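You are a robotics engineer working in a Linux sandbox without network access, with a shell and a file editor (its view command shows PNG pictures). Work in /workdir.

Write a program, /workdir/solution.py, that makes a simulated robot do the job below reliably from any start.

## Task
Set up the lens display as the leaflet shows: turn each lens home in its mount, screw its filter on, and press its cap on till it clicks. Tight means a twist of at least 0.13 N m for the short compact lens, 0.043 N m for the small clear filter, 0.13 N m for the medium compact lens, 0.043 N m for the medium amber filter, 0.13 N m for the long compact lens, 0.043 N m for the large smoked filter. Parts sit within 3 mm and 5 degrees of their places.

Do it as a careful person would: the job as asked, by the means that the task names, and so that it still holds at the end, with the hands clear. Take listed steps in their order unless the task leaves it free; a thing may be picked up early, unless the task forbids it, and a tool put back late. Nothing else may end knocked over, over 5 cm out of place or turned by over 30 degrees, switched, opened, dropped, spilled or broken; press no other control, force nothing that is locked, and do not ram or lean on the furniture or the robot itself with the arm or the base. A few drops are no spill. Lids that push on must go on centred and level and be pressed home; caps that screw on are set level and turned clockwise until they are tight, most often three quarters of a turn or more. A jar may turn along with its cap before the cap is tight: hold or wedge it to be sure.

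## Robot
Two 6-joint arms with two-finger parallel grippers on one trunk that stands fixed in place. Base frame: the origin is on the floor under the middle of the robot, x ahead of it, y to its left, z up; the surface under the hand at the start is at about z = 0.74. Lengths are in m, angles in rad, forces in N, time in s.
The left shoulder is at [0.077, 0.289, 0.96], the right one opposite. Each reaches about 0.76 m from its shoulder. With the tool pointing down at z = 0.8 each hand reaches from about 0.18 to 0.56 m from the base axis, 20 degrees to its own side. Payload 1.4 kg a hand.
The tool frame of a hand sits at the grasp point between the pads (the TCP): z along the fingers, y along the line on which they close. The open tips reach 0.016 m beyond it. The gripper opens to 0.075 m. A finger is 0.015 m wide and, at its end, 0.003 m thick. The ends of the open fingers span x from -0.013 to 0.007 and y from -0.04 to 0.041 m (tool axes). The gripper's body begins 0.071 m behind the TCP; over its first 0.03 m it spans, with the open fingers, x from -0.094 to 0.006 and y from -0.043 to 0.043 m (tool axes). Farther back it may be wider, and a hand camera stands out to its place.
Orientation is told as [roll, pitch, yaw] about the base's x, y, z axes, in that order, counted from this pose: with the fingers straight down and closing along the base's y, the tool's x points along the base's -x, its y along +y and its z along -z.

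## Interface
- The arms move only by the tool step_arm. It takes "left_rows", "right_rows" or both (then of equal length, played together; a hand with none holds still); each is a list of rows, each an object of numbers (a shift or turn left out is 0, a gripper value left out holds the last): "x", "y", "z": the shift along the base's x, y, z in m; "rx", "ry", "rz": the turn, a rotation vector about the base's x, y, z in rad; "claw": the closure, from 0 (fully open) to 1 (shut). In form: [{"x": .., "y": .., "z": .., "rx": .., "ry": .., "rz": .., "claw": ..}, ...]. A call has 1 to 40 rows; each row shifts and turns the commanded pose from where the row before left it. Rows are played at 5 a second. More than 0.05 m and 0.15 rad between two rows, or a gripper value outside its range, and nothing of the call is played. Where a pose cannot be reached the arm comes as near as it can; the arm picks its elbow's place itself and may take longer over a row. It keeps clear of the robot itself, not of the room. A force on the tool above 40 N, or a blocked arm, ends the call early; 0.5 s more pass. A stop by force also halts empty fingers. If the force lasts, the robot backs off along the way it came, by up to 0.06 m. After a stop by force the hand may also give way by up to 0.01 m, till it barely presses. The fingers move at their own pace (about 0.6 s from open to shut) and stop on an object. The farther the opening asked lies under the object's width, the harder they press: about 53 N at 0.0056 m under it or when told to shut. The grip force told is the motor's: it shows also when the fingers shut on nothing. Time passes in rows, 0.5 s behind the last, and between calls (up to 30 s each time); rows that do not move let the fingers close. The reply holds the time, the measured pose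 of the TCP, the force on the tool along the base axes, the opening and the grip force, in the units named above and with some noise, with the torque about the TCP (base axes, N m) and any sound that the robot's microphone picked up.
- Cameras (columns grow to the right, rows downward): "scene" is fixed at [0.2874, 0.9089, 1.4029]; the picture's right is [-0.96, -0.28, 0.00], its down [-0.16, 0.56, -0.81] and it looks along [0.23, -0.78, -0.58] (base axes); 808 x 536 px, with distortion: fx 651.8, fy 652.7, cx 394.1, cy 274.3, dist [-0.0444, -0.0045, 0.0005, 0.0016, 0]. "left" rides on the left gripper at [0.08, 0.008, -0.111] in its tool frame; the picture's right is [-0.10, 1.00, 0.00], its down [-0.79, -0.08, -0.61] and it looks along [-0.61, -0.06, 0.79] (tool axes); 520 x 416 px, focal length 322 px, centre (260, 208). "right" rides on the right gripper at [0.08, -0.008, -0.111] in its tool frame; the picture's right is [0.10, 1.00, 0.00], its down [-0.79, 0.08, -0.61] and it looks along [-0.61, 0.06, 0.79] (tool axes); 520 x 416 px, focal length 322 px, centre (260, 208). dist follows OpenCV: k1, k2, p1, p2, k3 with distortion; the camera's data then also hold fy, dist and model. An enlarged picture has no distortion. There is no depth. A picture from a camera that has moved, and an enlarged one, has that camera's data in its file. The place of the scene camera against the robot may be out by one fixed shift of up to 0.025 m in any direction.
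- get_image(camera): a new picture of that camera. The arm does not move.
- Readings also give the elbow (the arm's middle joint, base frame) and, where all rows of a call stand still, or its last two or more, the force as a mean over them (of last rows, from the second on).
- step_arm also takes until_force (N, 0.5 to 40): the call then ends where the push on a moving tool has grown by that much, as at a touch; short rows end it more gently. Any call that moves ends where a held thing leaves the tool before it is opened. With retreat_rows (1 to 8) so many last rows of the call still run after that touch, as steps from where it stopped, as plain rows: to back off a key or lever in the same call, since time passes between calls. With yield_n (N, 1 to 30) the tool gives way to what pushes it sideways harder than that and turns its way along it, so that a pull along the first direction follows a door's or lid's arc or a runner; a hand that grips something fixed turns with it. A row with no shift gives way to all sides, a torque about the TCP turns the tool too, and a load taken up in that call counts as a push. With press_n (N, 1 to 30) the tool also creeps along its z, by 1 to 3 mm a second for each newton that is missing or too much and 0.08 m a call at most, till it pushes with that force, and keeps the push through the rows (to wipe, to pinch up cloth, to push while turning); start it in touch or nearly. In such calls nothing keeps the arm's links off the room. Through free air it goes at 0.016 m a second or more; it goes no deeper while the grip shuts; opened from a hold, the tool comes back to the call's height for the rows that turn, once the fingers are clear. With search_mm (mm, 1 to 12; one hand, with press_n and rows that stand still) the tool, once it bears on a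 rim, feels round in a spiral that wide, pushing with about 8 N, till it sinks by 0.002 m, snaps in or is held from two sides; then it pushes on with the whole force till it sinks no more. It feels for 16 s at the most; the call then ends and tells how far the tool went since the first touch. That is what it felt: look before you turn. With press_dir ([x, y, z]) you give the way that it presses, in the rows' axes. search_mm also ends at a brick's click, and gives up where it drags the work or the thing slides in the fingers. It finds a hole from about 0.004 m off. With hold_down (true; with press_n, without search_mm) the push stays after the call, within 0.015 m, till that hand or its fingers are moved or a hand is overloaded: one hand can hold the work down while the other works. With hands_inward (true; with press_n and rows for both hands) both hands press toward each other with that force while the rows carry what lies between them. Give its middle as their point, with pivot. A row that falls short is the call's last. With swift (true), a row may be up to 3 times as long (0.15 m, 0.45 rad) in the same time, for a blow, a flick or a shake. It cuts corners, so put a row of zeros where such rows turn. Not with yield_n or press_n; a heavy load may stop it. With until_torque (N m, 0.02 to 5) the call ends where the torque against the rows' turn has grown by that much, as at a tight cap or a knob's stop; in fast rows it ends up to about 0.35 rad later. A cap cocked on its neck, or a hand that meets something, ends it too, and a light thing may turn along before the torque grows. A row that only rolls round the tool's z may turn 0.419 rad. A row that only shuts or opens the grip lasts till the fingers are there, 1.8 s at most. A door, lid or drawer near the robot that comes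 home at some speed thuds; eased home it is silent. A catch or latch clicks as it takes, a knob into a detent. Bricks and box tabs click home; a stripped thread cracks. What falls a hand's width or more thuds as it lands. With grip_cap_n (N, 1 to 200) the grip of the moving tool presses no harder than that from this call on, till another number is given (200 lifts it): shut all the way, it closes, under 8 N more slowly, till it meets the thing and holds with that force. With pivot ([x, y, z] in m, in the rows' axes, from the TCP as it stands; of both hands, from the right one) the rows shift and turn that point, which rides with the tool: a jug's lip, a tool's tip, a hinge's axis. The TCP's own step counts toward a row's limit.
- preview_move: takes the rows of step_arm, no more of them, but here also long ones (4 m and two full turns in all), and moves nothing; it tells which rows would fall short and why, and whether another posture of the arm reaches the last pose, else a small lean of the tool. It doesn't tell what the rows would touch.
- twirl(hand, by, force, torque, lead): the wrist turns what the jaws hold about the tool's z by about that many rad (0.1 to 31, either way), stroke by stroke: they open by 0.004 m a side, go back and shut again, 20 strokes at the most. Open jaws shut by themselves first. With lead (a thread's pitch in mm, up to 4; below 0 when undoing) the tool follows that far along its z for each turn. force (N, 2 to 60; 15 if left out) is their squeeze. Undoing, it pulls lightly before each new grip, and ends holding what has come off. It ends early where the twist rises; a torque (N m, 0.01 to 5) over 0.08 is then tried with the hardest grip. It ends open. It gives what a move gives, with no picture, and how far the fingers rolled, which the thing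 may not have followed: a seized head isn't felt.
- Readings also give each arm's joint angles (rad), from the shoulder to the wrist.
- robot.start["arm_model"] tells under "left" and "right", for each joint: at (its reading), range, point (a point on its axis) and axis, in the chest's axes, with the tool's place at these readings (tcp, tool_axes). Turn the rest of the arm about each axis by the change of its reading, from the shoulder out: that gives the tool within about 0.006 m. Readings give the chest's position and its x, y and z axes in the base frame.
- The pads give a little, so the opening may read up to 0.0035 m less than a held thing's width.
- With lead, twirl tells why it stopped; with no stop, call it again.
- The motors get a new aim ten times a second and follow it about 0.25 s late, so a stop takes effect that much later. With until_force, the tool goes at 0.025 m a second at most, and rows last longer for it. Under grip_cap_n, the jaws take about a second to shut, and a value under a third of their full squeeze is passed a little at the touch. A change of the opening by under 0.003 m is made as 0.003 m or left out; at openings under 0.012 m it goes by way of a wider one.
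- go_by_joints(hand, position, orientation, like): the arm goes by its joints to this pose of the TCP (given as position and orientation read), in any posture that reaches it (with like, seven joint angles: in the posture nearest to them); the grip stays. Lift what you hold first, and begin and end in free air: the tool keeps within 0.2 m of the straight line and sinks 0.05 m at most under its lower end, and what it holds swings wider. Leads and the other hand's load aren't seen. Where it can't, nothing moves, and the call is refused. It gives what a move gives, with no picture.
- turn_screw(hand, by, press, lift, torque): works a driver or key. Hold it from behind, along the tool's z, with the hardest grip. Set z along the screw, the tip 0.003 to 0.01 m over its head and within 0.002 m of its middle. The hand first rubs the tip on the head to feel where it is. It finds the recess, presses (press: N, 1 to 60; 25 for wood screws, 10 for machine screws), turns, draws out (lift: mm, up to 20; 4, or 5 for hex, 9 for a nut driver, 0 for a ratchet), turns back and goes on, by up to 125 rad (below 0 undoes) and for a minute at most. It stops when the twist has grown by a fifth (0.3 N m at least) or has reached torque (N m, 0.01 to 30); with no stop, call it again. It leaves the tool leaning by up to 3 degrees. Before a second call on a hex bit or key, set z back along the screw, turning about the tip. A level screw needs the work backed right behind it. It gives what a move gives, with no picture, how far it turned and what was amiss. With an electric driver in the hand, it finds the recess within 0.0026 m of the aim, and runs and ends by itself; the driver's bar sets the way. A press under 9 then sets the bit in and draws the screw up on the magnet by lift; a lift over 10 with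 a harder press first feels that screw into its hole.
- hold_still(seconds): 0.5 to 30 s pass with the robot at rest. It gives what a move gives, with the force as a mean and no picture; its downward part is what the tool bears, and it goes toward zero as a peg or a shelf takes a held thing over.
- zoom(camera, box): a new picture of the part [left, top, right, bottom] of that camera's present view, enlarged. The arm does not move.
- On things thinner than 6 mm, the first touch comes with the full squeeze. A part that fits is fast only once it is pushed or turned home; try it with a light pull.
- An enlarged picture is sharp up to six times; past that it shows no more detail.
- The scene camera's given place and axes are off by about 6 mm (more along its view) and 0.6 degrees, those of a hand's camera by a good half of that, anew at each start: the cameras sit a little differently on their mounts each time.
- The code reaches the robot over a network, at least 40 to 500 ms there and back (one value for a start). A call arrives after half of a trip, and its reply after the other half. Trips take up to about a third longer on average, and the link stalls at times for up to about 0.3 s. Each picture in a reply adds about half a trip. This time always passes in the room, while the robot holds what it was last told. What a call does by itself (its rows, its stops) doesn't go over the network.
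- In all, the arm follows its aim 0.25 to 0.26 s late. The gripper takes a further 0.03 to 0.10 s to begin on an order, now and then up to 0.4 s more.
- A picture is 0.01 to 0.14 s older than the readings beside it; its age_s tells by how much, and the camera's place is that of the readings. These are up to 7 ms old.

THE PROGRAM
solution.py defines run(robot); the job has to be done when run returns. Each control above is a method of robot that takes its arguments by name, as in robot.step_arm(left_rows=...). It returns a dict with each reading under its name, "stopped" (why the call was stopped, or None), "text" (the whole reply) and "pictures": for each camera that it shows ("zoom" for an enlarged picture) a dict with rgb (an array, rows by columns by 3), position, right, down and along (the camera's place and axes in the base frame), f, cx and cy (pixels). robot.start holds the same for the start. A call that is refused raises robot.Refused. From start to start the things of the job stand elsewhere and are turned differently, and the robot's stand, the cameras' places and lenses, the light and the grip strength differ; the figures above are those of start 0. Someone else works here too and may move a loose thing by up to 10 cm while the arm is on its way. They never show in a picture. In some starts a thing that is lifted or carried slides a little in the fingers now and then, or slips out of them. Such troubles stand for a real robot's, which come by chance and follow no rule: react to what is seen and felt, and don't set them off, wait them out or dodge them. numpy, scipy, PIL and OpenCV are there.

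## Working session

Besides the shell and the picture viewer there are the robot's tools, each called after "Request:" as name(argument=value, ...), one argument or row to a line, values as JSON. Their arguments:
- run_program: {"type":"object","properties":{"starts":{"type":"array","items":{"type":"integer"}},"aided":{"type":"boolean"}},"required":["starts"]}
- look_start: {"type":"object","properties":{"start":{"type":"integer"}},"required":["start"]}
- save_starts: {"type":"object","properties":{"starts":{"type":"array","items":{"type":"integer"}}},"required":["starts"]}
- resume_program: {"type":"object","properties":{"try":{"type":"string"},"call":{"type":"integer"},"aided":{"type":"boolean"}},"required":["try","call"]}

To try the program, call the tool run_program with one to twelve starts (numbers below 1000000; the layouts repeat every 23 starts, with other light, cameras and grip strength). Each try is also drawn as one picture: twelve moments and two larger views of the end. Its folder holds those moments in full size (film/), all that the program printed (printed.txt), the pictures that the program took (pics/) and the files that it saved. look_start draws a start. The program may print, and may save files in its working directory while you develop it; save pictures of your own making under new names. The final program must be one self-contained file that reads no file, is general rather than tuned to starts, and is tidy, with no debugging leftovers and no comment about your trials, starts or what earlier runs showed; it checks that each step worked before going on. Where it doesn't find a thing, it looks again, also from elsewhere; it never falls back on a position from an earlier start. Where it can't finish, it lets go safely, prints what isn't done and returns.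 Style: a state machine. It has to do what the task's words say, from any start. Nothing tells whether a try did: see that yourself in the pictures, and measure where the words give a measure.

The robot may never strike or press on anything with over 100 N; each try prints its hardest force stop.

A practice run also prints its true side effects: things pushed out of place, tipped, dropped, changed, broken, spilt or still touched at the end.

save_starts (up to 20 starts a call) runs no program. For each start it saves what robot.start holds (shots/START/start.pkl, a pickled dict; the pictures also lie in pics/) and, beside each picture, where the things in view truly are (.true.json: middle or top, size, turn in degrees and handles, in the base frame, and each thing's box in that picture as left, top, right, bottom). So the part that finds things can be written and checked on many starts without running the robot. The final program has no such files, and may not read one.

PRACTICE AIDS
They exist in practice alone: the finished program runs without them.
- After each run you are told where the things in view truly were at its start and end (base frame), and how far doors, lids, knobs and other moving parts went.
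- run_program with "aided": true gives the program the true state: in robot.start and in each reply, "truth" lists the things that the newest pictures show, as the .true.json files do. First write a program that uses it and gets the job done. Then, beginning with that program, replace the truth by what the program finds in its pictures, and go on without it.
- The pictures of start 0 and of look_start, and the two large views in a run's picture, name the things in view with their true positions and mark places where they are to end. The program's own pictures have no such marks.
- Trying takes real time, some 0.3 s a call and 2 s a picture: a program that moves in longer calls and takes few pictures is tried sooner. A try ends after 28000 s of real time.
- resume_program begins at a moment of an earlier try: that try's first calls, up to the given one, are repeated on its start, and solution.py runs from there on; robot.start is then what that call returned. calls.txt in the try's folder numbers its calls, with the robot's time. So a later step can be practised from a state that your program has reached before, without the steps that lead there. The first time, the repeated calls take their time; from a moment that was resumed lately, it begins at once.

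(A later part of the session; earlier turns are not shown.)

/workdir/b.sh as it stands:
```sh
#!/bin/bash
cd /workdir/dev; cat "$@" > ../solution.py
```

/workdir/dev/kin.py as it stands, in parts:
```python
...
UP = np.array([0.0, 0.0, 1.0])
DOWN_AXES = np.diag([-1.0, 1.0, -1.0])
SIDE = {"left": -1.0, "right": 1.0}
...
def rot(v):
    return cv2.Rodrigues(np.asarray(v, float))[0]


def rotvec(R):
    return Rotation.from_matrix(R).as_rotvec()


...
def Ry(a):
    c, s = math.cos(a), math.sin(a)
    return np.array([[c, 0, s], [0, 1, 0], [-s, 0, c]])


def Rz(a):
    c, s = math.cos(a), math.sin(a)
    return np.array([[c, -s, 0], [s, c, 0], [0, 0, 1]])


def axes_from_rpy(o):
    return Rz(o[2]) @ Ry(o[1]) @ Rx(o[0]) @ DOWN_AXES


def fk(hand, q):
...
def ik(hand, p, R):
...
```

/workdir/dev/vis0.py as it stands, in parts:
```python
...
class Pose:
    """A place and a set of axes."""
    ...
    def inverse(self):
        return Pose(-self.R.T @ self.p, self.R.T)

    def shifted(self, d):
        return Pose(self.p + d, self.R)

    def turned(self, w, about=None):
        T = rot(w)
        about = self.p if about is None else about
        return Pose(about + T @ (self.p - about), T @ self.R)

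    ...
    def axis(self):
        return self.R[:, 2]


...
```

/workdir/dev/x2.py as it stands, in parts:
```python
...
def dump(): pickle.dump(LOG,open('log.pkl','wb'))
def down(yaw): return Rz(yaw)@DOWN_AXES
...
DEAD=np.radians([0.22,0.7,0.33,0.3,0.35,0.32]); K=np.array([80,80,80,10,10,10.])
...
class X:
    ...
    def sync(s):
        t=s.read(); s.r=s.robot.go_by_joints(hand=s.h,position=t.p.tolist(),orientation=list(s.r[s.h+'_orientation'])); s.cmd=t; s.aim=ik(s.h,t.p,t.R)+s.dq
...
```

Request:
run_program(
  starts=[0],
  aided=true,
)

```text
start 0: the program ran to its end; ended at 212 s after 164 calls; force stops 0; side effects: none; picture: runs/015_start0/film.png
truly, at the start (base frame, m): lens display rail middle [0.382, 0.076, 0.752], turned 2.0 degrees; short compact lens middle [0.513, 0.229, 0.76], turned 151.0 degrees; small clear filter middle [0.485, -0.248, 0.759], turned -85.0 degrees; small pinch cap middle [0.503, -0.138, 0.759], turned -80.0 degrees; medium compact lens middle [0.601, 0.127, 0.767], turned -83.0 degrees; medium amber filter middle [0.393, -0.117, 0.759], turned -65.0 degrees; medium pinch cap middle [0.549, -0.203, 0.759], turned -66.0 degrees; long compact lens middle [0.75, 0.514, 0.769], turned -56.0 degrees; large smoked filter middle [0.439, -0.182, 0.759], turned -45.0 degrees; large pinch cap middle [0.457, -0.072, 0.759], turned -52.0 degrees; filter board middle [0.471, -0.16, 0.747], turned -55.0 degrees; lens holder middle [0.535, 0.42, 0.747], turned -122.0 degrees
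truly, at the end (base frame, m): lens display rail middle [0.382, 0.076, 0.752], turned 2.0 degrees; short compact lens middle [0.289, 0.082, 0.778], turned 119.0 degrees; small clear filter middle [0.289, 0.082, 0.802], turned -118.0 degrees; small pinch cap middle [0.503, -0.138, 0.759], turned -80.0 degrees; medium compact lens middle [0.601, 0.127, 0.767], turned -83.0 degrees; medium amber filter middle [0.393, -0.117, 0.759], turned -65.0 degrees; medium pinch cap middle [0.549, -0.203, 0.759], turned -66.0 degrees; long compact lens middle [0.75, 0.514, 0.769], turned -56.0 degrees; large smoked filter middle [0.439, -0.182, 0.759], turned -45.0 degrees; large pinch cap middle [0.457, -0.072, 0.759], turned -52.0 degrees; filter board middle [0.471, -0.16, 0.747], turned -55.0 degrees; lens holder middle [0.535, 0.42, 0.747], turned -122.0 degrees; leaflet middle [0.816, 0.066, 0.873], turned -94.0 degrees
```

```bash
cd /workdir; cut -c1-210 runs/015*/out.txt
```

```text
grip t 11.8 p [0.5115 0.2307 0.7761] rot [0.1 0.4 0.1] lag [ 0.2 -0.5 -0.4  0.5 -0.1  0. ] F [-0.55, 0.12, 0.25] T [0.01, -0.01, 0.0] gap 0.0493 15.8  
     truth [('short com', [0.513, 0.229, 0.76], 151.0, 0)]
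     truth [('short com', [0.516, 0.229, 0.848], 151.0, 0)]
     truth [('short com', [0.29, 0.081, 0.801], 180.0, 1)]
     truth [('short com', [0.289, 0.081, 0.795], 180.0, 1)]
     truth [('short com', [0.289, 0.082, 0.79], 180.0, 1)]
     truth [('short com', [0.289, 0.081, 0.785], 180.0, 1)]
     truth [('short com', [0.289, 0.081, 0.784], 180.0, 1)]
press t 28.8 p [0.2854 0.0821 0.794 ] rot [ 1.1  0.2 28.5] lag [-0.1 -0.5  0.6 -0.7 -0.2 -0. ] F [-1.8, 2.4, 4.2] T [-0.27, -0.2, -0.06] gap 0.0493 16.9  
     truth [('short com', [0.289, 0.082, 0.778], -180.0, 0)]
turned t 32.5 p [0.2855 0.0823 0.7933] rot [  0.7   0.1 -43.3] lag [ 0.4 -0.6  0.4 -0.4 -0.1 -2.3] F [0.2, 0.7, 1.8] T [-0.14, 0.04, 0.41] gap 0.0498 17.7  
     truth [('short com', [0.289, 0.082, 0.778], 118.0, 0)]
grip t 48.8 p [ 0.4839 -0.2486  0.7704] rot [-0.1  0.3 17.3] lag [ 0.  -0.4 -0.1  0.1 -0.1  0.1] F [-0.59, 0.1, 0.28] T [0.0, 0.01, -0.01] gap 0.0409 9.8  
     truth [('small cle', [0.485, -0.248, 0.759], -85.0, 0)]
     truth [('small cle', [0.484, -0.248, 0.845], -85.0, 0)]
     truth [('small cle', [0.288, 0.081, 0.818], 35.0, 0)]
     truth [('small cle', [0.289, 0.082, 0.812], 35.0, 0)]
     truth [('small cle', [0.289, 0.082, 0.807], 35.0, 0)]
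     truth [('small cle', [0.289, 0.082, 0.803], 37.0, 1)]
     truth [('small cle', [0.289, 0.082, 0.802], 37.0, 0)]
down t 66.1 p [0.2884 0.0837 0.8191] rot [  0.4  -0.3 137.6] lag [-0.2  0.2  0.4 -0.5  0.4 -0.1] F [-0.2, 0.4, 4.5] T [-0.02, 0.02, -0.02] gap 0.0407 9.4  
     truth [('small cle', [0.289, 0.082, 0.802], 37.0, 0)]
down t 67.4 p [0.2884 0.0837 0.819 ] rot [  0.4  -0.3 137.6] lag [-0.2  0.4  0.6 -0.8  0.4 -0.1] F [-0.1, 1.3, 6.1] T [0.04, 0.06, -0.01] gap 0.0407 9.8  
     truth [('small cle', [0.289, 0.082, 0.802], 37.0, 0)]
down t 68.7 p [0.2884 0.0838 0.819 ] rot [  0.4  -0.4 137.6] lag [-0.2  0.6  0.7 -1.   0.3 -0.1] F [-1.3, 1.2, 6.6] T [0.01, 0.07, 0.0] gap 0.0407 9.2  
     truth [('small cle', [0.289, 0.082, 0.802], 37.0, 0)]
press t 70.2 p [0.2872 0.0847 0.8197] rot [  0.9  -0.4 137.7] lag [-0.1 -0.   0.2 -0.2  0.4  0. ] F [0.3, 0.7, 0.7] T [0.0, -0.04, -0.01] gap 0.0407 9.3  
     truth [('small cle', [0.289, 0.082, 0.802], 37.0, 0)]
turn t 72.1 p [0.2879 0.084  0.819 ] rot [ -0.   -0.5 114.7] lag [-0.1 -0.1  0.1  0.  -0.3 -0.1] F [1.0, -0.9, 2.1] T [-0.12, 0.13, 0.0] gap 0.0407 9.0  
     truth [('short com', [0.289, 0.082, 0.778], 118.0, 0), ('small cle', [0.289, 0.082, 0.802], 15.0, 0)]
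turn t 74.0 p [0.2888 0.084  0.8186] rot [-0.2 -0.7 92.1] lag [-0.1 -0.1  0.1  0.2 -0.4  0.2] F [-0.1, -1.9, 1.3] T [-0.02, 0.04, 0.03] gap 0.0407 9.4  
     truth [('short com', [0.289, 0.082, 0.778], 118.0, 0), ('small cle', [0.289, 0.082, 0.802], -8.0, 0)]
turn t 75.9 p [0.2894 0.0837 0.8186] rot [-0.3 -1.1 69.1] lag [-0.   0.2 -0.5  0.6 -0.6  0.2] F [0.6, -0.5, 2.6] T [-0.03, 0.08, 0.01] gap 0.0407 9.3  
     truth [('short com', [0.289, 0.082, 0.778], 118.0, 0), ('small cle', [0.289, 0.082, 0.802], -31.0, 0)]
turn t 77.9 p [0.2903 0.0835 0.8184] rot [-0.6 -0.7 46. ] lag [ 0.1 -0.4  0.5 -0.3 -0.7  0.1] F [0.8, -0.2, 4.3] T [-0.02, -0.07, 0.0] gap 0.0407 9.4  
     truth [('short com', [0.289, 0.082, 0.778], 118.0, 0), ('small cle', [0.289, 0.082, 0.802], -54.0, 0)]
turn t 79.9 p [0.2907 0.0833 0.8185] rot [-0.8 -0.7 23.2] lag [ 0.1 -0.3  0.4 -0.4 -0.7  0.3] F [2.6, 2.3, 3.6] T [-0.03, 0.01, 0.0] gap 0.0407 9.1  
     truth [('short com', [0.289, 0.082, 0.778], 118.0, 0), ('small cle', [0.289, 0.082, 0.802], -77.0, 0)]
turn t 81.9 p [0.2899 0.0832 0.8177] rot [-1.1 -0.6  0.5] lag [-0.  -0.3  0.3 -0.6 -0.7  0.4] F [2.4, -0.3, 3.2] T [-0.02, 0.0, 0.02] gap 0.0407 9.3  
     truth [('short com', [0.289, 0.082, 0.778], 118.0, 0), ('small cle', [0.289, 0.082, 0.802], -100.0, 0)]
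turn t 83.8 p [0.2908 0.0822 0.8173] rot [ -1.2  -0.7 -22.4] lag [ 0.  -0.2  0.1 -0.6 -0.7  0.4] F [0.8, -1.3, 3.7] T [-0.04, 0.02, -0.01] gap 0.0407 9.1  
     truth [('short com', [0.289, 0.082, 0.778], 118.0, 0), ('small cle', [0.289, 0.082, 0.802], -122.0, 0)]
regrip t 94.1 p [0.2872 0.0838 0.8137] rot [  0.8  -2.1 138. ] lag [-0.  -0.5  0.1  0.7  0.2 -0. ] F [1.51, 1.39, 0.73] T [-0.08, 0.08, 0.02] gap 0.0489 11.3  
turn t 95.7 p [0.2859 0.0877 0.8133] rot [  0.5  -2.8 116.1] lag [-0.3 -0.4 -0.2  1.5  0.1  0.7] F [0.7, 1.1, 1.0] T [-0.04, 0.04, 0.13] gap 0.0489 11.4  
     truth [('short com', [0.289, 0.082, 0.778], 118.0, 0), ('small cle', [0.289, 0.082, 0.802], -122.0, 0)]
turn t 98.0 p [0.2877 0.0968 0.8129] rot [ 1.6 -4.9 92.8] lag [-0.2 -0.4  0.   3.6  0.6  0.5] F [-0.5, 0.8, 1.4] T [0.04, -0.07, 0.03] gap 0.0441 14.2  
     truth [('short com', [0.289, 0.082, 0.778], 118.0, 0), ('small cle', [0.289, 0.082, 0.802], -122.0, 0)]
turn t 101.0 p [0.2964 0.1091 0.8138] rot [ 2.  -8.2 73.3] lag [-0.1 -0.3  0.3  6.6 -0.6  4.2] F [-0.2, -0.7, 0.7] T [0.03, -0.02, -0.01] gap 0.0199 0.0 stopped in row 4 (right hand): the held thing left the to
     truth [('short com', [0.289, 0.082, 0.778], 119.0, 0), ('small cle', [0.289, 0.082, 0.802], -121.0, 0)]
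turn t 102.9 p [0.288 0.116 0.818] rot [ 0.1 -8.1 50.8] lag [-0.9 -1.   2.8  4.  -3.3  3.9] F [-0.7, -1.4, 0.8] T [0.02, 0.03, 0.02] gap 0.0 11.0  
     truth [('short com', [0.289, 0.082, 0.778], 120.0, 0), ('small cle', [0.289, 0.082, 0.802], -121.0, 0)]
turn t 105.0 p [0.2817 0.1237 0.826 ] rot [-1.7 -8.3 27.8] lag [-1.6 -3.   8.5 -1.2 -5.8  3.1] F [-0.7, -4.1, -0.3] T [0.02, -0.02, 0.02] gap 0.0 11.0  
     truth [('short com', [0.289, 0.082, 0.778], 120.0, 0), ('small cle', [0.289, 0.082, 0.802], -121.0, 0)]
turn t 106.9 p [0.2756 0.1336 0.8247] rot [-2.6 -8.   4.7] lag [-1.9 -6.3 14.5 -5.9 -6.9  2.5] F [-1.1, -0.9, 0.2] T [0.01, 0.0, -0.02] gap 0.0 11.4  
     truth [('short com', [0.289, 0.082, 0.778], 120.0, 0), ('small cle', [0.289, 0.082, 0.802], -121.0, 0)]
turn t 108.8 p [0.2659 0.1444 0.826 ] rot [ -4.2  -7.6 -17.8] lag [ -2.3 -10.3  22.2 -12.7  -7.4   2.2] F [-0.9, -1.8, 0.3] T [0.04, -0.03, 0.04] gap 0.0 11.1  
     truth [('short com', [0.289, 0.082, 0.778], 120.0, 0), ('small cle', [0.289, 0.082, 0.802], -121.0, 0)]
regrip t 122.3 p [0.2974 0.0276 0.8294] rot [ 13.6 -10.1 144.1] lag [ 1.7 -1.5  3.4 -1.2  4.2  3.7] F [-0.22, -0.04, 0.09] T [0.03, -0.03, -0.01] gap 0.0 12.8  
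turn t 123.9 p [0.2899 0.0284 0.8251] rot [ 10.9  -9.8 121.4] lag [ 1.3 -0.9  1.5  0.3  3.8  3.3] F [-0.2, -0.7, 0.4] T [0.0, 0.03, 0.02] gap 0.0 13.3  
     truth [('short com', [0.289, 0.082, 0.778], 120.0, 0), ('small cle', [0.289, 0.082, 0.802], -121.0, 0)]
turn t 125.9 p [0.2842 0.0289 0.8229] rot [  7.7 -10.2  98.7] lag [ 0.7 -0.1 -0.5  2.3  2.7  2.7] F [-0.6, -0.1, 1.0] T [0.0, 0.03, 0.04] gap 0.0 13.3  
     truth [('short com', [0.289, 0.082, 0.778], 120.0, 0), ('small cle', [0.289, 0.082, 0.802], -121.0, 0)]
turn t 127.8 p [0.2837 0.0285 0.8222] rot [  4.2 -10.7  75.8] lag [ 0.4  0.1 -1.   3.   1.   2.4] F [-1.2, -2.1, 0.4] T [0.02, -0.01, 0.04] gap 0.0 13.0  
     truth [('short com', [0.289, 0.082, 0.778], 120.0, 0), ('small cle', [0.289, 0.082, 0.802], -121.0, 0)]
turn t 129.7 p [0.2832 0.032  0.823 ] rot [  1.2 -11.3  53. ] lag [-0.3 -0.2 -0.4  2.8 -0.8  2. ] F [-0.4, 0.5, -0.8] T [0.08, 0.02, 0.05] gap 0.0 13.7  
     truth [('short com', [0.289, 0.082, 0.778], 120.0, 0), ('small cle', [0.289, 0.082, 0.802], -121.0, 0)]
turn t 131.6 p [0.2805 0.0359 0.8224] rot [ -1.8 -11.1  30.3] lag [-1.  -1.2  1.2  1.2 -2.2  1.5] F [-0.7, -1.5, -0.1] T [0.05, 0.0, 0.01] gap 0.0 13.0  
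     truth [('short com', [0.289, 0.082, 0.778], 120.0, 0), ('small cle', [0.289, 0.082, 0.802], -121.0, 0)]
turn t 133.5 p [0.2777 0.0391 0.8222] rot [ -4.5 -11.    7.4] lag [-1.5 -2.3  3.1 -0.7 -3.3  0.9] F [-1.2, -1.7, 0.4] T [0.01, 0.02, 0.02] gap 0.0 13.3  
     truth [('short com', [0.289, 0.082, 0.778], 120.0, 0), ('small cle', [0.289, 0.082, 0.802], -121.0, 0)]
turn t 135.4 p [0.2751 0.04   0.8251] rot [ -6.9 -10.5 -15.5] lag [-1.5 -3.   5.  -3.2 -3.8  0.5] F [-0.2, -1.2, 0.2] T [0.02, 0.01, 0.04] gap 0.0 13.2  
     truth [('short com', [0.289, 0.082, 0.778], 120.0, 0), ('small cle', [0.289, 0.082, 0.802], -121.0, 0)]
regrip t 148.4 p [0.3232 0.1278 0.8264] rot [ 16.8 -13.9 145.7] lag [ 1.4 -2.4  4.7 -1.8  4.   3.3] F [-0.08, -0.26, 0.14] T [-0.04, -0.07, 0.01] gap 0.0 24.8  
turn t 149.9 p [0.3159 0.1277 0.8185] rot [ 13.  -13.4 123.3] lag [ 1.1 -1.7  1.7  0.4  3.7  3. ] F [0.5, 0.1, -0.3] T [-0.02, -0.03, 0.04] gap 0.0 25.1  
     truth [('short com', [0.289, 0.082, 0.778], 120.0, 0), ('small cle', [0.289, 0.082, 0.802], -118.0, 0)]
turn t 151.9 p [0.3123 0.1287 0.8182] rot [  8.5 -14.3 100.8] lag [ 0.6 -0.4 -0.8  2.7  2.4  2.7] F [0.4, 1.4, -0.4] T [-0.02, -0.01, 0.01] gap 0.0 25.8  
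     truth [('short com', [0.289, 0.082, 0.778], 120.0, 0), ('small cle', [0.289, 0.082, 0.802], -118.0, 0)]
turn t 154.0 p [0.3092 0.1301 0.8177] rot [  4.4 -14.6  78. ] lag [ 0.  -0.1 -1.7  3.4  1.   2.3] F [-1.3, -2.7, -1.4] T [0.03, 0.01, -0.01] gap 0.0 25.1  
     truth [('short com', [0.289, 0.082, 0.778], 120.0, 0), ('small cle', [0.289, 0.082, 0.802], -118.0, 0)]
turn t 155.9 p [0.3097 0.1316 0.8186] rot [  0.5 -15.   55.3] lag [-0.2 -0.4 -0.8  3.1 -0.7  2.3] F [-0.3, -1.7, 0.3] T [0.01, 0.03, 0.05] gap 0.0 24.7  
     truth [('short com', [0.289, 0.082, 0.778], 120.0, 0), ('small cle', [0.289, 0.082, 0.802], -118.0, 0)]
turn t 157.9 p [0.3085 0.1353 0.8188] rot [ -3.  -14.8  32.4] lag [-0.7 -2.1  2.5  0.8 -2.1  1.9] F [0.6, 0.5, -0.2] T [0.01, 0.04, 0.06] gap 0.0 25.3  
     truth [('short com', [0.289, 0.082, 0.778], 120.0, 0), ('small cle', [0.289, 0.082, 0.802], -118.0, 0)]
turn t 159.8 p [0.3069 0.138  0.8181] rot [ -6.8 -14.    9.6] lag [-0.9 -7.  12.1 -5.5 -3.2  1.4] F [-1.0, -2.6, -0.5] T [-0.02, 0.03, 0.03] gap 0.0 25.2  
     truth [('short com', [0.289, 0.082, 0.778], 120.0, 0), ('small cle', [0.289, 0.082, 0.802], -118.0, 0)]
turn t 161.5 p [0.304  0.1394 0.8179] rot [ -8.  -13.7  -2.2] lag [-1.3 -8.4 15.1 -5.  -3.6 12.2] F [-1.8, -1.4, 0.1] T [0.03, 0.0, 0.04] gap 0.0 24.9  ['right hand out of reach, approached as far as the arm ca
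     truth [('short com', [0.289, 0.082, 0.778], 120.0, 0), ('small cle', [0.289, 0.082, 0.802], -118.0, 0)]
regrip t 175.0 p [0.2643 0.0384 0.8193] rot [ 25.8 -15.9 169. ] lag [ 3.6 -3.3  5.4 -7.1  5.4 17.5] F [-0.58, -0.51, 0.15] T [-0.01, -0.03, -0.02] gap 0.0 23.4  
at rail t 191.4 p [0.4194 0.1284 0.7588] rot [-0.3  0.4  0.3] lag [ 0.2 -0.4 -0.1  0.3  0.5 -0.1] F [-1.3, 1.8, 0.4] T [-0.02, -0.03, 0.01] gap 0.0 40.8  
push 2 t 195.0 p [0.4192 0.1279 0.7573] rot [-0.5  0.6  0.5] lag [ 0.  -0.3  0.2 -0.   0.2 -0.1] F [-1.01, 2.63, 1.98] T [0.0, -0.04, 0.03] gap 0.0 40.1  
     truth [('lens disp', [0.382, 0.076, 0.752], 2.0, 0)]
push 4 t 198.1 p [0.4192 0.1271 0.7576] rot [-0.6  0.6  0.6] lag [-0.  -0.3  0.2 -0.   0.3 -0.3] F [-1.22, 4.57, 1.3] T [0.01, -0.07, 0.06] gap 0.0 41.1  
     truth [('lens disp', [0.382, 0.076, 0.752], 2.0, 0)]
push 6 t 201.2 p [0.419  0.1264 0.7576] rot [-0.6  0.6  0.9] lag [-0.1 -0.3  0.2  0.   0.4 -0.6] F [-0.72, 5.88, 2.36] T [0.01, -0.06, 0.05] gap 0.0 40.7  
     truth [('lens disp', [0.382, 0.076, 0.752], 2.0, 0)]
push 8 t 204.3 p [0.4191 0.1256 0.7579] rot [-0.6  0.6  0.9] lag [-0.1 -0.4  0.4 -0.2  0.4 -0.7] F [-1.33, 7.81, 2.25] T [0.03, -0.07, 0.11] gap 0.0 41.0  
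     truth [('lens disp', [0.382, 0.076, 0.752], 2.0, 0)]
push 11 t 207.3 p [0.4189 0.1247 0.7578] rot [-0.9  0.7  1. ] lag [-0.2 -0.4  0.4 -0.1  0.6 -0.9] F [-1.93, 10.81, 1.9] T [0.03, -0.08, 0.12] gap 0.0 40.9  
     truth [('lens disp', [0.382, 0.076, 0.752], 2.0, 0)]
push 15 t 210.3 p [0.4189 0.1231 0.7581] rot [-1.   0.6  1.1] lag [-0.3 -0.3  0.4 -0.   0.7 -1.1] F [-0.56, 13.71, 2.55] T [0.04, -0.07, 0.15] gap 0.0 40.6  
     truth [('lens disp', [0.382, 0.076, 0.752], 2.0, 0)]
```

```bash
cd /workdir; cat > dev/e13.py <<'EOF'
def run(robot):
    rng=np.random.default_rng(3); D=[]
    A={h:X(robot,h,np.zeros(6)) for h in('left','right')}
    for a in A.values(): a.sync()
    def go(T,n,tag):
        rows={}
        for h,a in A.items():
            d=T[h].p-a.cmd.p; w=rotvec(T[h].R@a.cmd.R.T); rows[h+'_rows']=[dict(x=d[0]/n,y=d[1]/n,z=d[2]/n,rx=w[0]/n,ry=w[1]/n,rz=w[2]/n)]*n; a.cmd=T[h]
        r=robot.step_arm(**rows); rec(r,tag,n)
    def rec(r,tag,n):
        for h,a in A.items():
            a.r=r; D.append(dict(h=h,tag=tag,n=n,qc=ik(h,a.cmd.p,a.cmd.R),q=a.q(),t=r['clock']))
    for rr,tilt in((0.3,0),(0.44,0),(0.52,0.45)):
        base={h:Pose([0.06+rr,-0.3*SIDE[h],0.86],Ry(-tilt)@down(0)) for h in A}
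        go(base,8,'far')
        for rep in range(5):
            T={h:base[h].shifted(np.r_[rng.normal(size=2)*0.01,0.03]) for h in A}; go(T,2,'up'); rec(robot.hold_still(seconds=0.5),'hold',0)
            T={h:T[h].shifted([0,0,-0.025]) for h in A}; go(T,2,'down'); rec(robot.hold_still(seconds=0.5),'hold',0)
            for k in range(5):
                T={h:T[h].shifted([0,0,-0.002*(1+rep%2)]) for h in A}; go(T,1,'step')
            rec(robot.hold_still(seconds=0.5),'hold',0)
        for rep in range(10):
            T={h:base[h].shifted(rng.normal(size=3)*0.01) for h in A}; go(T,2,'pre'); rows={}
            for h,a in A.items():
                q=ik(h,T[h].p,T[h].R); rows[h+'_rows']=[]; c=a.cmd
                for k,amp in enumerate((2.0,-1.8,1.6,-1.4,1.2,-1.0,0.8,-0.6,0)):
                    t=Pose(*fk(h,q+DEAD*amp*np.array([1,1,-1,1,1,1]))); d=t.p-c.p; w=rotvec(t.R@c.R.T); rows[h+'_rows'].append(dict(x=d[0],y=d[1],z=d[2],rx=w[0],ry=w[1],rz=w[2])); c=t
            rec(robot.step_arm(**rows),'dither',9)
    pickle.dump(D,open('log.pkl','wb'))
EOF
./b.sh kin.py vis0.py x2.py e13.py
```

```text
(no output)
```

Request:
run_program(
  starts=[7],
)

```text
start 7: the program ran to its end; ended at 263 s after 215 calls; force stops 0; side effects: none; picture: runs/016_start7/film.png
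truly, at the start (base frame, m): lens display rail middle [0.431, 0.135, 0.752], turned -110.0 degrees; short compact lens middle [0.68, 0.307, 0.76], turned 99.0 degrees; small clear filter middle [0.499, -0.307, 0.759], turned -103.0 degrees; small pinch cap middle [0.551, -0.208, 0.759], turned -98.0 degrees; medium compact lens middle [0.36, 0.336, 0.767], turned 109.0 degrees; medium amber filter middle [0.453, -0.154, 0.759], turned -83.0 degrees; medium pinch cap middle [0.574, -0.285, 0.759], turned -84.0 degrees; long compact lens middle [0.595, 0.218, 0.769], turned 103.0 degrees; large smoked filter middle [0.476, -0.23, 0.759], turned -63.0 degrees; large pinch cap middle [0.528, -0.132, 0.759], turned -70.0 degrees; lens holder middle [0.535, 0.42, 0.747], turned -122.0 degrees; filter board middle [0.513, -0.219, 0.747], turned -73.0 degrees
truly, at the end (base frame, m): lens display rail middle [0.431, 0.135, 0.752], turned -110.0 degrees; short compact lens middle [0.68, 0.307, 0.76], turned 99.0 degrees; small clear filter middle [0.499, -0.307, 0.759], turned -103.0 degrees; small pinch cap middle [0.551, -0.208, 0.759], turned -98.0 degrees; medium compact lens middle [0.36, 0.336, 0.767], turned 109.0 degrees; medium pinch cap middle [0.574, -0.285, 0.759], turned -84.0 degrees; long compact lens middle [0.595, 0.218, 0.769], turned 103.0 degrees; large smoked filter middle [0.476, -0.23, 0.759], turned -63.0 degrees; filter board middle [0.513, -0.219, 0.747], turned -73.0 degrees; lens holder middle [0.535, 0.42, 0.747], turned -122.0 degrees; leaflet middle [0.826, 0.113, 0.873], turned -90.0 degrees
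```

```bash
cd /workdir/dev; cat > a13.py <<'EOF'
from kin import *
import pickle,glob
np.set_printoptions(precision=2,suppress=True,linewidth=220)
D=pickle.load(open(glob.glob('../runs/016*')[0]+'/log.pkl','rb'))
for h in('left','right'):
    S=[d for d in D if d['h']==h]; n=len(S)//3
    for b in range(3):
        B=S[b*n:(b+1)*n]
        for tag in('up','down','step','dither'):
            L=np.degrees([d['qc']-d['q'] for d in B if d['tag']==tag]); E=np.array([fk(h,d['q'])[0]-fk(h,d['qc'])[0] for d in B if d['tag']==tag])*1000
            print(h,b,tag.ljust(6),L.mean(0),L.std(0),E.mean(0).round(1),E.std(0).round(1))
        print('   after hold',np.mean([np.abs(fk(h,e['q'])[0]-fk(h,d['q'])[0])*1000 for d,e in zip(B,B[1:]) if e['tag']=='hold'],0))
S=[d for d in D if d['h']=='left']
for d in S[n:n+22]: print(d['tag'],np.degrees(d['qc']-d['q']),(fk('left',d['q'])[0]-fk('left',d['qc'])[0])*1000)
EOF
python3 a13.py
```

```text
left 0 up     [-0.21 -0.19 -0.87  0.83 -0.23 -0.16] [0.22 0.61 0.47 0.14 0.06 0.42] [-1.6 -0.6 -4.5] [2.7 1.5 3.1]
left 0 down   [-0.19  1.01 -0.01 -0.22 -0.22 -0.21] [0.19 0.07 0.14 0.15 0.06 0.38] [ 0.7 -0.5  5.1] [0.3 1.2 0.4]
left 0 step   [-0.17  0.82  0.14 -0.34 -0.22 -0.17] [0.15 0.11 0.11 0.12 0.07 0.36] [ 0.9 -0.3  4.8] [0.4 1.  0.6]
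left 0 dither [-0.03 -0.09 -0.22  0.05 -0.04  0.  ] [0.09 0.14 0.2  0.12 0.1  0.11] [-1.2 -0.  -1.2] [0.8 0.5 0.7]
   after hold [0.08 0.09 0.05]
left 1 up     [-0.06 -0.55 -0.69  0.29 -0.09 -0.09] [0.22 0.69 0.32 0.47 0.03 0.47] [-2.1 -0.3 -6.7] [1.7 2.1 5.2]
left 1 down   [-0.05 -0.1   0.07 -0.23 -0.09 -0.1 ] [0.22 0.22 0.12 0.24 0.05 0.46] [-0.8 -0.2 -0.3] [1.  2.  1.1]
left 1 step   [-0.05  0.27  0.2  -0.49 -0.07 -0.06] [0.18 0.33 0.38 0.23 0.05 0.43] [-0.6 -0.2  3.2] [1.  1.6 2.3]
left 1 dither [-0.01  0.06 -0.98  0.54  0.01  0.1 ] [0.08 0.38 0.48 0.21 0.06 0.08] [-1.8 -0.  -3.4] [0.7 0.7 1.9]
   after hold [0.64 0.19 1.04]
left 2 up     [ 0.01 -0.48 -0.97  0.55 -0.02  0.31] [0.18 0.74 0.29 0.22 0.28 0.37] [-2.8  0.3 -8.9] [1.  1.5 6.5]
left 2 down   [-0.01  0.44  0.26 -0.44  0.01  0.28] [0.13 0.42 0.21 0.06 0.25 0.3 ] [0.1 0.1 4.8] [1.1 1.  4. ]
left 2 step   [-0.02  0.67  0.25 -0.57  0.01  0.27] [0.13 0.23 0.14 0.09 0.26 0.3 ] [0.1 0.  6.7] [0.7 1.  2.2]
left 2 dither [-0.   -0.04 -0.66  0.41 -0.04  0.18] [0.07 0.23 0.23 0.18 0.15 0.14] [-1.7  0.2 -3.4] [0.5 0.6 1.4]
   after hold [0.17 0.15 0.27]
right 0 up     [-0.23 -0.19 -0.44  0.4   0.11 -0.45] [0.24 0.68 0.46 0.11 0.   0.29] [-1.   1.9 -2.7] [2.5 1.5 3.2]
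right 0 down   [-0.21  0.62  0.4  -0.35  0.1  -0.43] [0.2  0.15 0.13 0.06 0.02 0.25] [1.9 1.7 4.6] [0.6 1.2 0.4]
right 0 step   [-0.16  0.62  0.36 -0.4   0.11 -0.43] [0.17 0.1  0.15 0.1  0.02 0.24] [1.6 1.5 4.5] [0.4 1.1 0.3]
right 0 dither [-0.13 -0.21 -0.06 -0.    0.02 -0.08] [0.11 0.12 0.17 0.11 0.07 0.11] [-0.7  0.8 -1.2] [1.1 0.5 0.7]
   after hold [0.17 0.15 0.11]
right 1 up     [-0.17  0.52 -1.59  0.93 -0.01 -0.05] [0.22 1.09 0.62 0.2  0.02 0.43] [-1.8  1.3 -2.5] [1.4 2.  6. ]
right 1 down   [-0.19  0.61 -0.54  0.2  -0.01 -0.06] [0.16 0.67 0.39 0.19 0.01 0.4 ] [-0.5  1.4  2.4] [0.7 1.5 4.5]
right 1 step   [-0.2   0.76 -0.35  0.05 -0.   -0.06] [0.16 0.5  0.31 0.17 0.01 0.38] [-0.   1.5  4.3] [0.9 1.5 3.7]
right 1 dither [-0.12  0.07 -0.65  0.26  0.01  0.01] [0.08 0.36 0.39 0.22 0.06 0.11] [-1.5  1.  -2. ] [0.5 0.7 1.5]
   after hold [0.22 0.06 0.26]
right 2 up     [ 0.12 -0.25 -0.26  0.4   0.31  0.33] [0.22 0.91 0.54 0.14 0.22 0.31] [ 0.2 -0.4 -3. ] [1.9 1.6 6.7]
right 2 down   [ 0.11  0.39  0.44 -0.44  0.32  0.31] [0.2  0.37 0.3  0.19 0.25 0.36] [ 1.  -0.3  5.4] [0.6 1.4 3.3]
right 2 step   [ 0.1   0.61  0.41 -0.58  0.31  0.32] [0.17 0.25 0.16 0.13 0.23 0.33] [ 0.7 -0.2  6.9] [0.8 1.1 2.6]
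right 2 dither [-0.07  0.09 -0.66  0.29 -0.05  0.08] [0.06 0.15 0.32 0.18 0.09 0.11] [-2.   0.4 -2.5] [0.9 0.6 1.4]
   after hold [0.19 0.12 0.27]
far [-0.3   0.63 -0.08  0.14 -0.06 -0.47] [ 1.3 -2.5  4.2]
up [-0.33  0.57 -1.06 -0.08 -0.12 -0.56] [-3.22 -2.73  0.6 ]
hold [-0.3  -1.99  1.61 -1.1  -0.12 -0.53] [-1.72 -2.43 -8.6 ]
down [-0.24  0.23 -0.11  0.17 -0.11 -0.47] [ 0.68 -1.93  1.2 ]
hold [-0.23  0.24 -0.69  0.16 -0.12 -0.4 ] [-1.62 -1.83 -0.8 ]
step [-0.22  0.51 -0.74  0.07 -0.12 -0.39] [-1.82 -1.73  1.1 ]
step [-0.22  0.61 -0.5  -0.27 -0.12 -0.39] [-2.12 -1.73  3.  ]
step [-0.21  0.63 -0.14 -0.5  -0.11 -0.44] [-1.52 -1.73  4.7 ]
step [-0.2   0.76 -0.12 -0.35 -0.11 -0.43] [-0.62 -1.63  5.6 ]
step [-0.21  0.82  0.24 -0.54 -0.11 -0.44] [ 0.18 -1.73  7.5 ]
hold [-0.21  0.82  0.21 -0.51 -0.11 -0.44] [ 0.18 -1.73  7.4 ]
up [ 0.16 -1.16 -0.52  0.87 -0.11  0.45] [  0.11   1.89 -11.1 ]
hold [ 0.19 -1.16 -0.52  0.87  0.    0.47] [  0.11   1.79 -11.1 ]
down [ 0.2  -0.41  0.21 -0.32 -0.11  0.43] [-1.09  2.19 -2.  ]
hold [ 0.16 -0.44  0.32 -0.39  0.    0.45] [-0.99  1.59 -1.8 ]
step [ 0.16 -0.35  0.51 -0.68  0.    0.45] [-1.19  1.59 -0.2 ]
step [ 0.14 -0.04  0.34 -0.42  0.    0.42] [-0.29  1.39  1.3 ]
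step [ 0.15  0.03  0.6  -0.52 -0.    0.44] [0.61 1.49 2.8 ]
step [ 0.15  0.24  0.46 -0.59 -0.    0.44] [0.11 1.49 3.9 ]
step [ 0.27  0.57 -0.14 -0.14 -0.    0.5 ] [-0.09  2.49  3.8 ]
hold [ 0.17  0.47 -0.12 -0.23 -0.    0.46] [-0.59  1.69  3.2 ]
up [ 0.22 -0.07 -0.42 -0.43 -0.1   0.51] [-3.3  2.5 -1.7]
```

```bash
cd /workdir; cat > dev/x3.py <<'EOF'
import pickle, time
np.set_printoptions(precision=4,suppress=True,linewidth=200)
LOG=[]
def dump(): pickle.dump(LOG,open('log.pkl','wb'))
def down(yaw,tilt=0): return Rz(yaw)@Ry(-tilt)@DOWN_AXES
STD=('clock','left_','right_','chest','left joints allow','right joints allow')
def extra(r): return [l for l in r['text'].split('\n') if not l.startswith(STD)]
DEAD=np.radians([0.17,0.55,0.25,0.3,0.25,0.3]); K=np.array([80,80,80,10,10,10.])
DQ0={'left':[-0.19,-0.48,0.75,-0.51,-0.68,-3.92],'right':[-0.08,0,0.57,-0.36,0.23,0.23]}
def jac(h,q):
    p,R=fk(h,q); J=np.zeros((6,6))
    for i in range(6):
        p1,R1=fk(h,q+np.eye(6)[i]*1e-5); J[:,i]=np.r_[p1-p,rotvec(R1@R.T)]/1e-5
    return J
OUT=open('out.txt','w')
def P(*a): print(*a,file=OUT,flush=True)
class X:
    def __init__(s,robot,h,dq):
        s.robot=robot; s.h=h; s.r=robot.start; s.dq=np.radians(dq); s.cmd=s.read(); s.qc=s.q(); s.F=np.zeros(6); s.verbose=False
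    def read(s): return Pose(s.r[s.h+'_position'],axes_from_rpy(s.r[s.h+'_orientation']))
    def q(s): t=s.read(); return ik(s.h,t.p,t.R)+s.dq
    def pose(s): return Pose(*fk(s.h,s.q()))
    def sync(s):
        t=s.read(); s.r=s.robot.go_by_joints(hand=s.h,position=t.p.tolist(),orientation=list(s.r[s.h+'_orientation'])); s.cmd=t; s.qc=ik(s.h,t.p,t.R)+s.dq
    def send(s,qs,claw=None,**kw):
        rows=[]
        for q in qs:
            t=Pose(*fk(s.h,q-s.dq)); d=t.p-s.cmd.p; w=rotvec(t.R@s.cmd.R.T)
            n=max(1,int(math.ceil(max(np.linalg.norm(d)/0.049,np.linalg.norm(w)/0.149))))
            rows+=[dict(x=d[0]/n,y=d[1]/n,z=d[2]/n,rx=w[0]/n,ry=w[1]/n,rz=w[2]/n) for _ in range(n)]; s.cmd=t; s.qc=q
        if claw is not None: rows[0]['claw']=claw
        for i in range(0,len(rows),40): s.r=s.robot.step_arm(**{s.h+'_rows':rows[i:i+40]},**kw)
    def play(s,qs,F=None,**kw):
        F0=s.F; F=np.zeros(6) if F is None else np.r_[F,np.zeros(6-len(F))]; last=s.q(); side=np.clip((s.qc-last-jac(s.h,last).T@F0/K)/DEAD,-1,1); out=[]
        for i,q in enumerate(qs):
            side=np.clip(side+(q-last)/0.002,-1,1); last=q; f=F0+(F-F0)*min(1,(i+1)/min(3,len(qs))); out.append(q+DEAD*side+jac(s.h,q).T@f/K)
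        s.F=F; s.send(out,**kw)
    def line(s,t,step=0.03,ang=0.12,**kw):
        a=s.pose(); d=t.p-a.p; w=rotvec(t.R@a.R.T); n=max(1,int(math.ceil(max(np.linalg.norm(d)/step,np.linalg.norm(w)/ang))))
        s.play([ik(s.h,a.p+d*k/n,rot(w*k/n)@a.R) for k in range(1,n+1)],**kw)
    def joint(s,t,**kw):
        q=ik(s.h,t.p,t.R); q0=s.q(); n=int(np.abs(q-q0).max()/0.09)+1; s.play([q0+(q-q0)*k/n for k in range(1,n+1)],**kw)
    def nudge(s,t,wrist=False):
        q=s.q(); a=s.pose(); lash=s.qc-q; J=jac(s.h,q); e=np.r_[t.p-a.p,rotvec(t.R@a.R.T)]
        W=np.array([1,1,0.7,0.05,0.05,0.02]); cost=np.array([.12,.08,.05,.015,.015,.02])*(1 if np.linalg.norm(e[:3])<0.0025 else 0.1)
        A=J*W[:,None]; d=np.linalg.solve(A.T@A+np.diag(cost**2),A.T@(e*W))
        big=np.abs(d)*np.linalg.norm(A,axis=0)>0.00025; sg=np.sign(d)
        want=np.where(big,d+sg*np.maximum(sg*lash,DEAD),lash)
        n=int(np.linalg.norm(e[:3])/0.004)+1
        s.send([q+want-np.where(big,d,0)*(1-k/n) for k in range(1,n+1)])
    def settle(s,t,tol=0.0006,ztol=0.001,n=8):
        for i in range(n):
            e=t.p-s.pose().p
            if s.verbose: P('   settle',(e*1000).round(1),np.degrees(s.qc-s.q()).round(2))
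            if np.linalg.norm(e[:2])<tol and abs(e[2])<ztol: break
            s.nudge(t.shifted([0,0,max(0,-e[2]*0.3) if e[2]<-0.003 else 0]))
        e=t.p-s.pose().p; P('   settled',i,(e*1000).round(1),np.degrees(rotvec(t.R@s.pose().R.T)).round(1))
    def arc(s,c,ang,dz=0,step=0.1,a=None,**kw):
        a=a or s.pose(); n=int(abs(ang)/step+0.999); T=[a.turned(UP*ang*k/n,c).shifted(UP*dz*k/n) for k in range(1,n+1)]
        s.play([ik(s.h,t.p,t.R) for t in T],**kw); return T[-1]
    def push(s,F,n=2,at=None):
        q=s.q() if at is None else ik(s.h,at.p,at.R); F0=s.F; s.F=np.r_[F,np.zeros(6-len(F))]; s.send([q+jac(s.h,q).T@(F0+(s.F-F0)*k/n)/K for k in range(1,n+1)])
    def claw(s,c,**kw): s.r=s.robot.step_arm(**{s.h+'_rows':[{'claw':c}]},**kw)
    def hold(s,t=0.6): s.r=s.robot.hold_still(seconds=t)
    def say(s,tag):
        r=s.r;h=s.h;t=s.pose(); lag=s.qc-s.q(); W=np.linalg.solve(jac(h,s.q()).T,K*lag)
        P(tag,'p',t.p,'ax',(np.degrees(t.axis[:2])).round(1),'yaw %.0f'%math.degrees(math.atan2(-t.R[0,1],t.R[1,1])),'F',r.get(h+'_mean force',r[h+'_ft_force']),'Tz',r[h+'_wrist_torque'][2],'own %.1f %.2f'%(W[2],W[5]),'gap',r[h+'_finger_gap'],r['stopped'] or '',extra(r) or '')
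    def truth(s,*names,show=True):
        r=s.robot.get_image(camera=s.h); T={t['name']:t for t in r['truth']}; LOG.append(dict(tag='truth',hand=s.h,pictures=r['pictures'],truth=r['truth'],read={k:v for k,v in s.r.items() if k not in ('pictures','truth')}))
        if show: P('     truth',[(t['name'][:9],t['centre'],t['yaw'],t['tilt']) for t in T.values() if any(n in t['name'] for n in names)])
        return T
def where(A,name,show=False): return np.array([v for k,v in A.truth(name,show=show).items() if name in k][0]['centre'])
def pick(A,c,z,R,grip,name):
    c=np.array([c[0],c[1],z]); A.joint(Pose(c+[0,0,0.06],R),claw=0); A.line(Pose(c+[0,0,0.015],R),step=0.012); A.settle(Pose(c,R),0.001)
    A.claw(1,grip_cap_n=grip); A.say('grip'); d=A.pose().inverse()@where(A,name,True); A.line(Pose(c+[0,0,0.09],R),step=0.02); return d
def hover(A,d,name,goal,R):
    g=Pose(np.array(goal)-R@d,R); A.joint(g.shifted([0,0,0.05])); A.line(g.shifted([0,0,0.02]),step=0.01); A.settle(g.shifted([0,0,0.008]),0.001)
    d=A.pose().inverse()@where(A,name); g=Pose(np.array(goal)-R@d,R); A.settle(g.shifted([0,0,0.002])); return g
def mount_short(L):
    d=pick(L,[0.513,0.229],0.779,down(0),20,'short'); g=hover(L,d,'short',[0.2888,0.0816,0.784],down(0.5)); L.line(g.shifted([0,0,-0.007]),step=0.002); L.push([0,0,-4]); L.say('press'); L.truth('short')
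    L.arc(L.pose().p,-1.3,F=[0,0,-4]); L.say('turned'); L.truth('short'); L.push([0,0,0]); L.claw(0); L.line(L.pose().shifted([0,0,0.09]))
EOF
cat > dev/e14.py <<'EOF'
def run(robot):
    L=X(robot,'left',DQ0['left']); L.sync(); R=X(robot,'right',DQ0['right']); R.sync()
    mount_short(L); L.joint(Pose([0.3,0.35,0.92],down(0)))
    d=pick(R,[0.485,-0.248],0.7725,down(0.3),12,'small clear')
    c=np.array([0.2888,0.0816,0.803]); Rr=down(2.4)
    g=hover(R,d,'small clear',c,Rr); R.line(g.shifted([0,0,-0.002]),step=0.002); R.push([0,0,-4]); R.say('seated'); R.truth('small clear'); g0=R.pose()
    for off in ([1,0],[0,1],[1.5,0],[0,-1.5],[-2,0],[0,2],[2.5,0],[0,-3],[4,0]):
        R.push([0,0,0]); R.line(g0.shifted([0,0,0.012]),step=0.004); t=g0.shifted(np.r_[off,3.5]/1000); R.settle(t,0.0004); a=R.pose(); R.line(a.shifted([0,0,-0.004]),step=0.002); b=R.pose(); R.push([0,0,-4]); c1=R.pose(); R.push([0,0,-8])
        P('off',off,*[((x.p-g0.p)*1000).round(1) for x in (a,b,c1,R.pose())],extra(R.r)); R.truth('small clear')
    R.push([0,0,0]); R.line(g0.shifted([0,0,0.012]),step=0.004); R.settle(g0.shifted([0,0,0.0035]),0.0004); R.line(g0.shifted([0,0,-0.001]),step=0.002); R.push([0,0,-3]); R.say('seated')
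    g0=R.pose(); c=g0@d
    for k in range(6):
        a=R.pose()
        for i in range(5):
            a=R.arc(c,-0.52,F=[0,0,-3],a=a); R.say('turn')
        R.truth('small clear','short'); R.push([0,0,0]); R.claw(0.25); R.line(R.pose().shifted([0,0,0.01])); R.arc(c,2.6,step=0.14); R.settle(g0.shifted([0,0,0.0005]),0.001); R.claw(1); R.say('regrip')
    R.claw(0); R.line(R.pose().shifted([0,0,0.06]))
    dump()
EOF
./b.sh kin.py vis0.py x3.py e14.py
```

```text
(no output)
```

Request:
run_program(
  starts=[0],
  aided=true,
)

```text
start 0: the program ran to its end; ended at 362 s after 266 calls; force stops 0; side effects: none; picture: runs/017_start0/film.png
truly, at the start (base frame, m): lens display rail middle [0.382, 0.076, 0.752], turned 2.0 degrees; short compact lens middle [0.513, 0.229, 0.76], turned 151.0 degrees; small clear filter middle [0.485, -0.248, 0.759], turned -85.0 degrees; small pinch cap middle [0.503, -0.138, 0.759], turned -80.0 degrees; medium compact lens middle [0.601, 0.127, 0.767], turned -83.0 degrees; medium amber filter middle [0.393, -0.117, 0.759], turned -65.0 degrees; medium pinch cap middle [0.549, -0.203, 0.759], turned -66.0 degrees; long compact lens middle [0.75, 0.514, 0.769], turned -56.0 degrees; large smoked filter middle [0.439, -0.182, 0.759], turned -45.0 degrees; large pinch cap middle [0.457, -0.072, 0.759], turned -52.0 degrees; filter board middle [0.471, -0.16, 0.747], turned -55.0 degrees; lens holder middle [0.535, 0.42, 0.747], turned -122.0 degrees
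truly, at the end (base frame, m): lens display rail middle [0.381, 0.077, 0.752], turned 2.0 degrees; short compact lens middle [0.289, 0.083, 0.778], turned 118.0 degrees; small clear filter middle [0.289, 0.083, 0.802], turned 133.0 degrees; medium compact lens middle [0.601, 0.127, 0.767], turned -83.0 degrees; medium amber filter middle [0.393, -0.117, 0.759], turned -65.0 degrees; long compact lens middle [0.75, 0.514, 0.769], turned -56.0 degrees; large pinch cap middle [0.457, -0.072, 0.759], turned -52.0 degrees; lens holder middle [0.535, 0.42, 0.747], turned -122.0 degrees; filter board middle [0.471, -0.16, 0.747], turned -55.0 degrees
```

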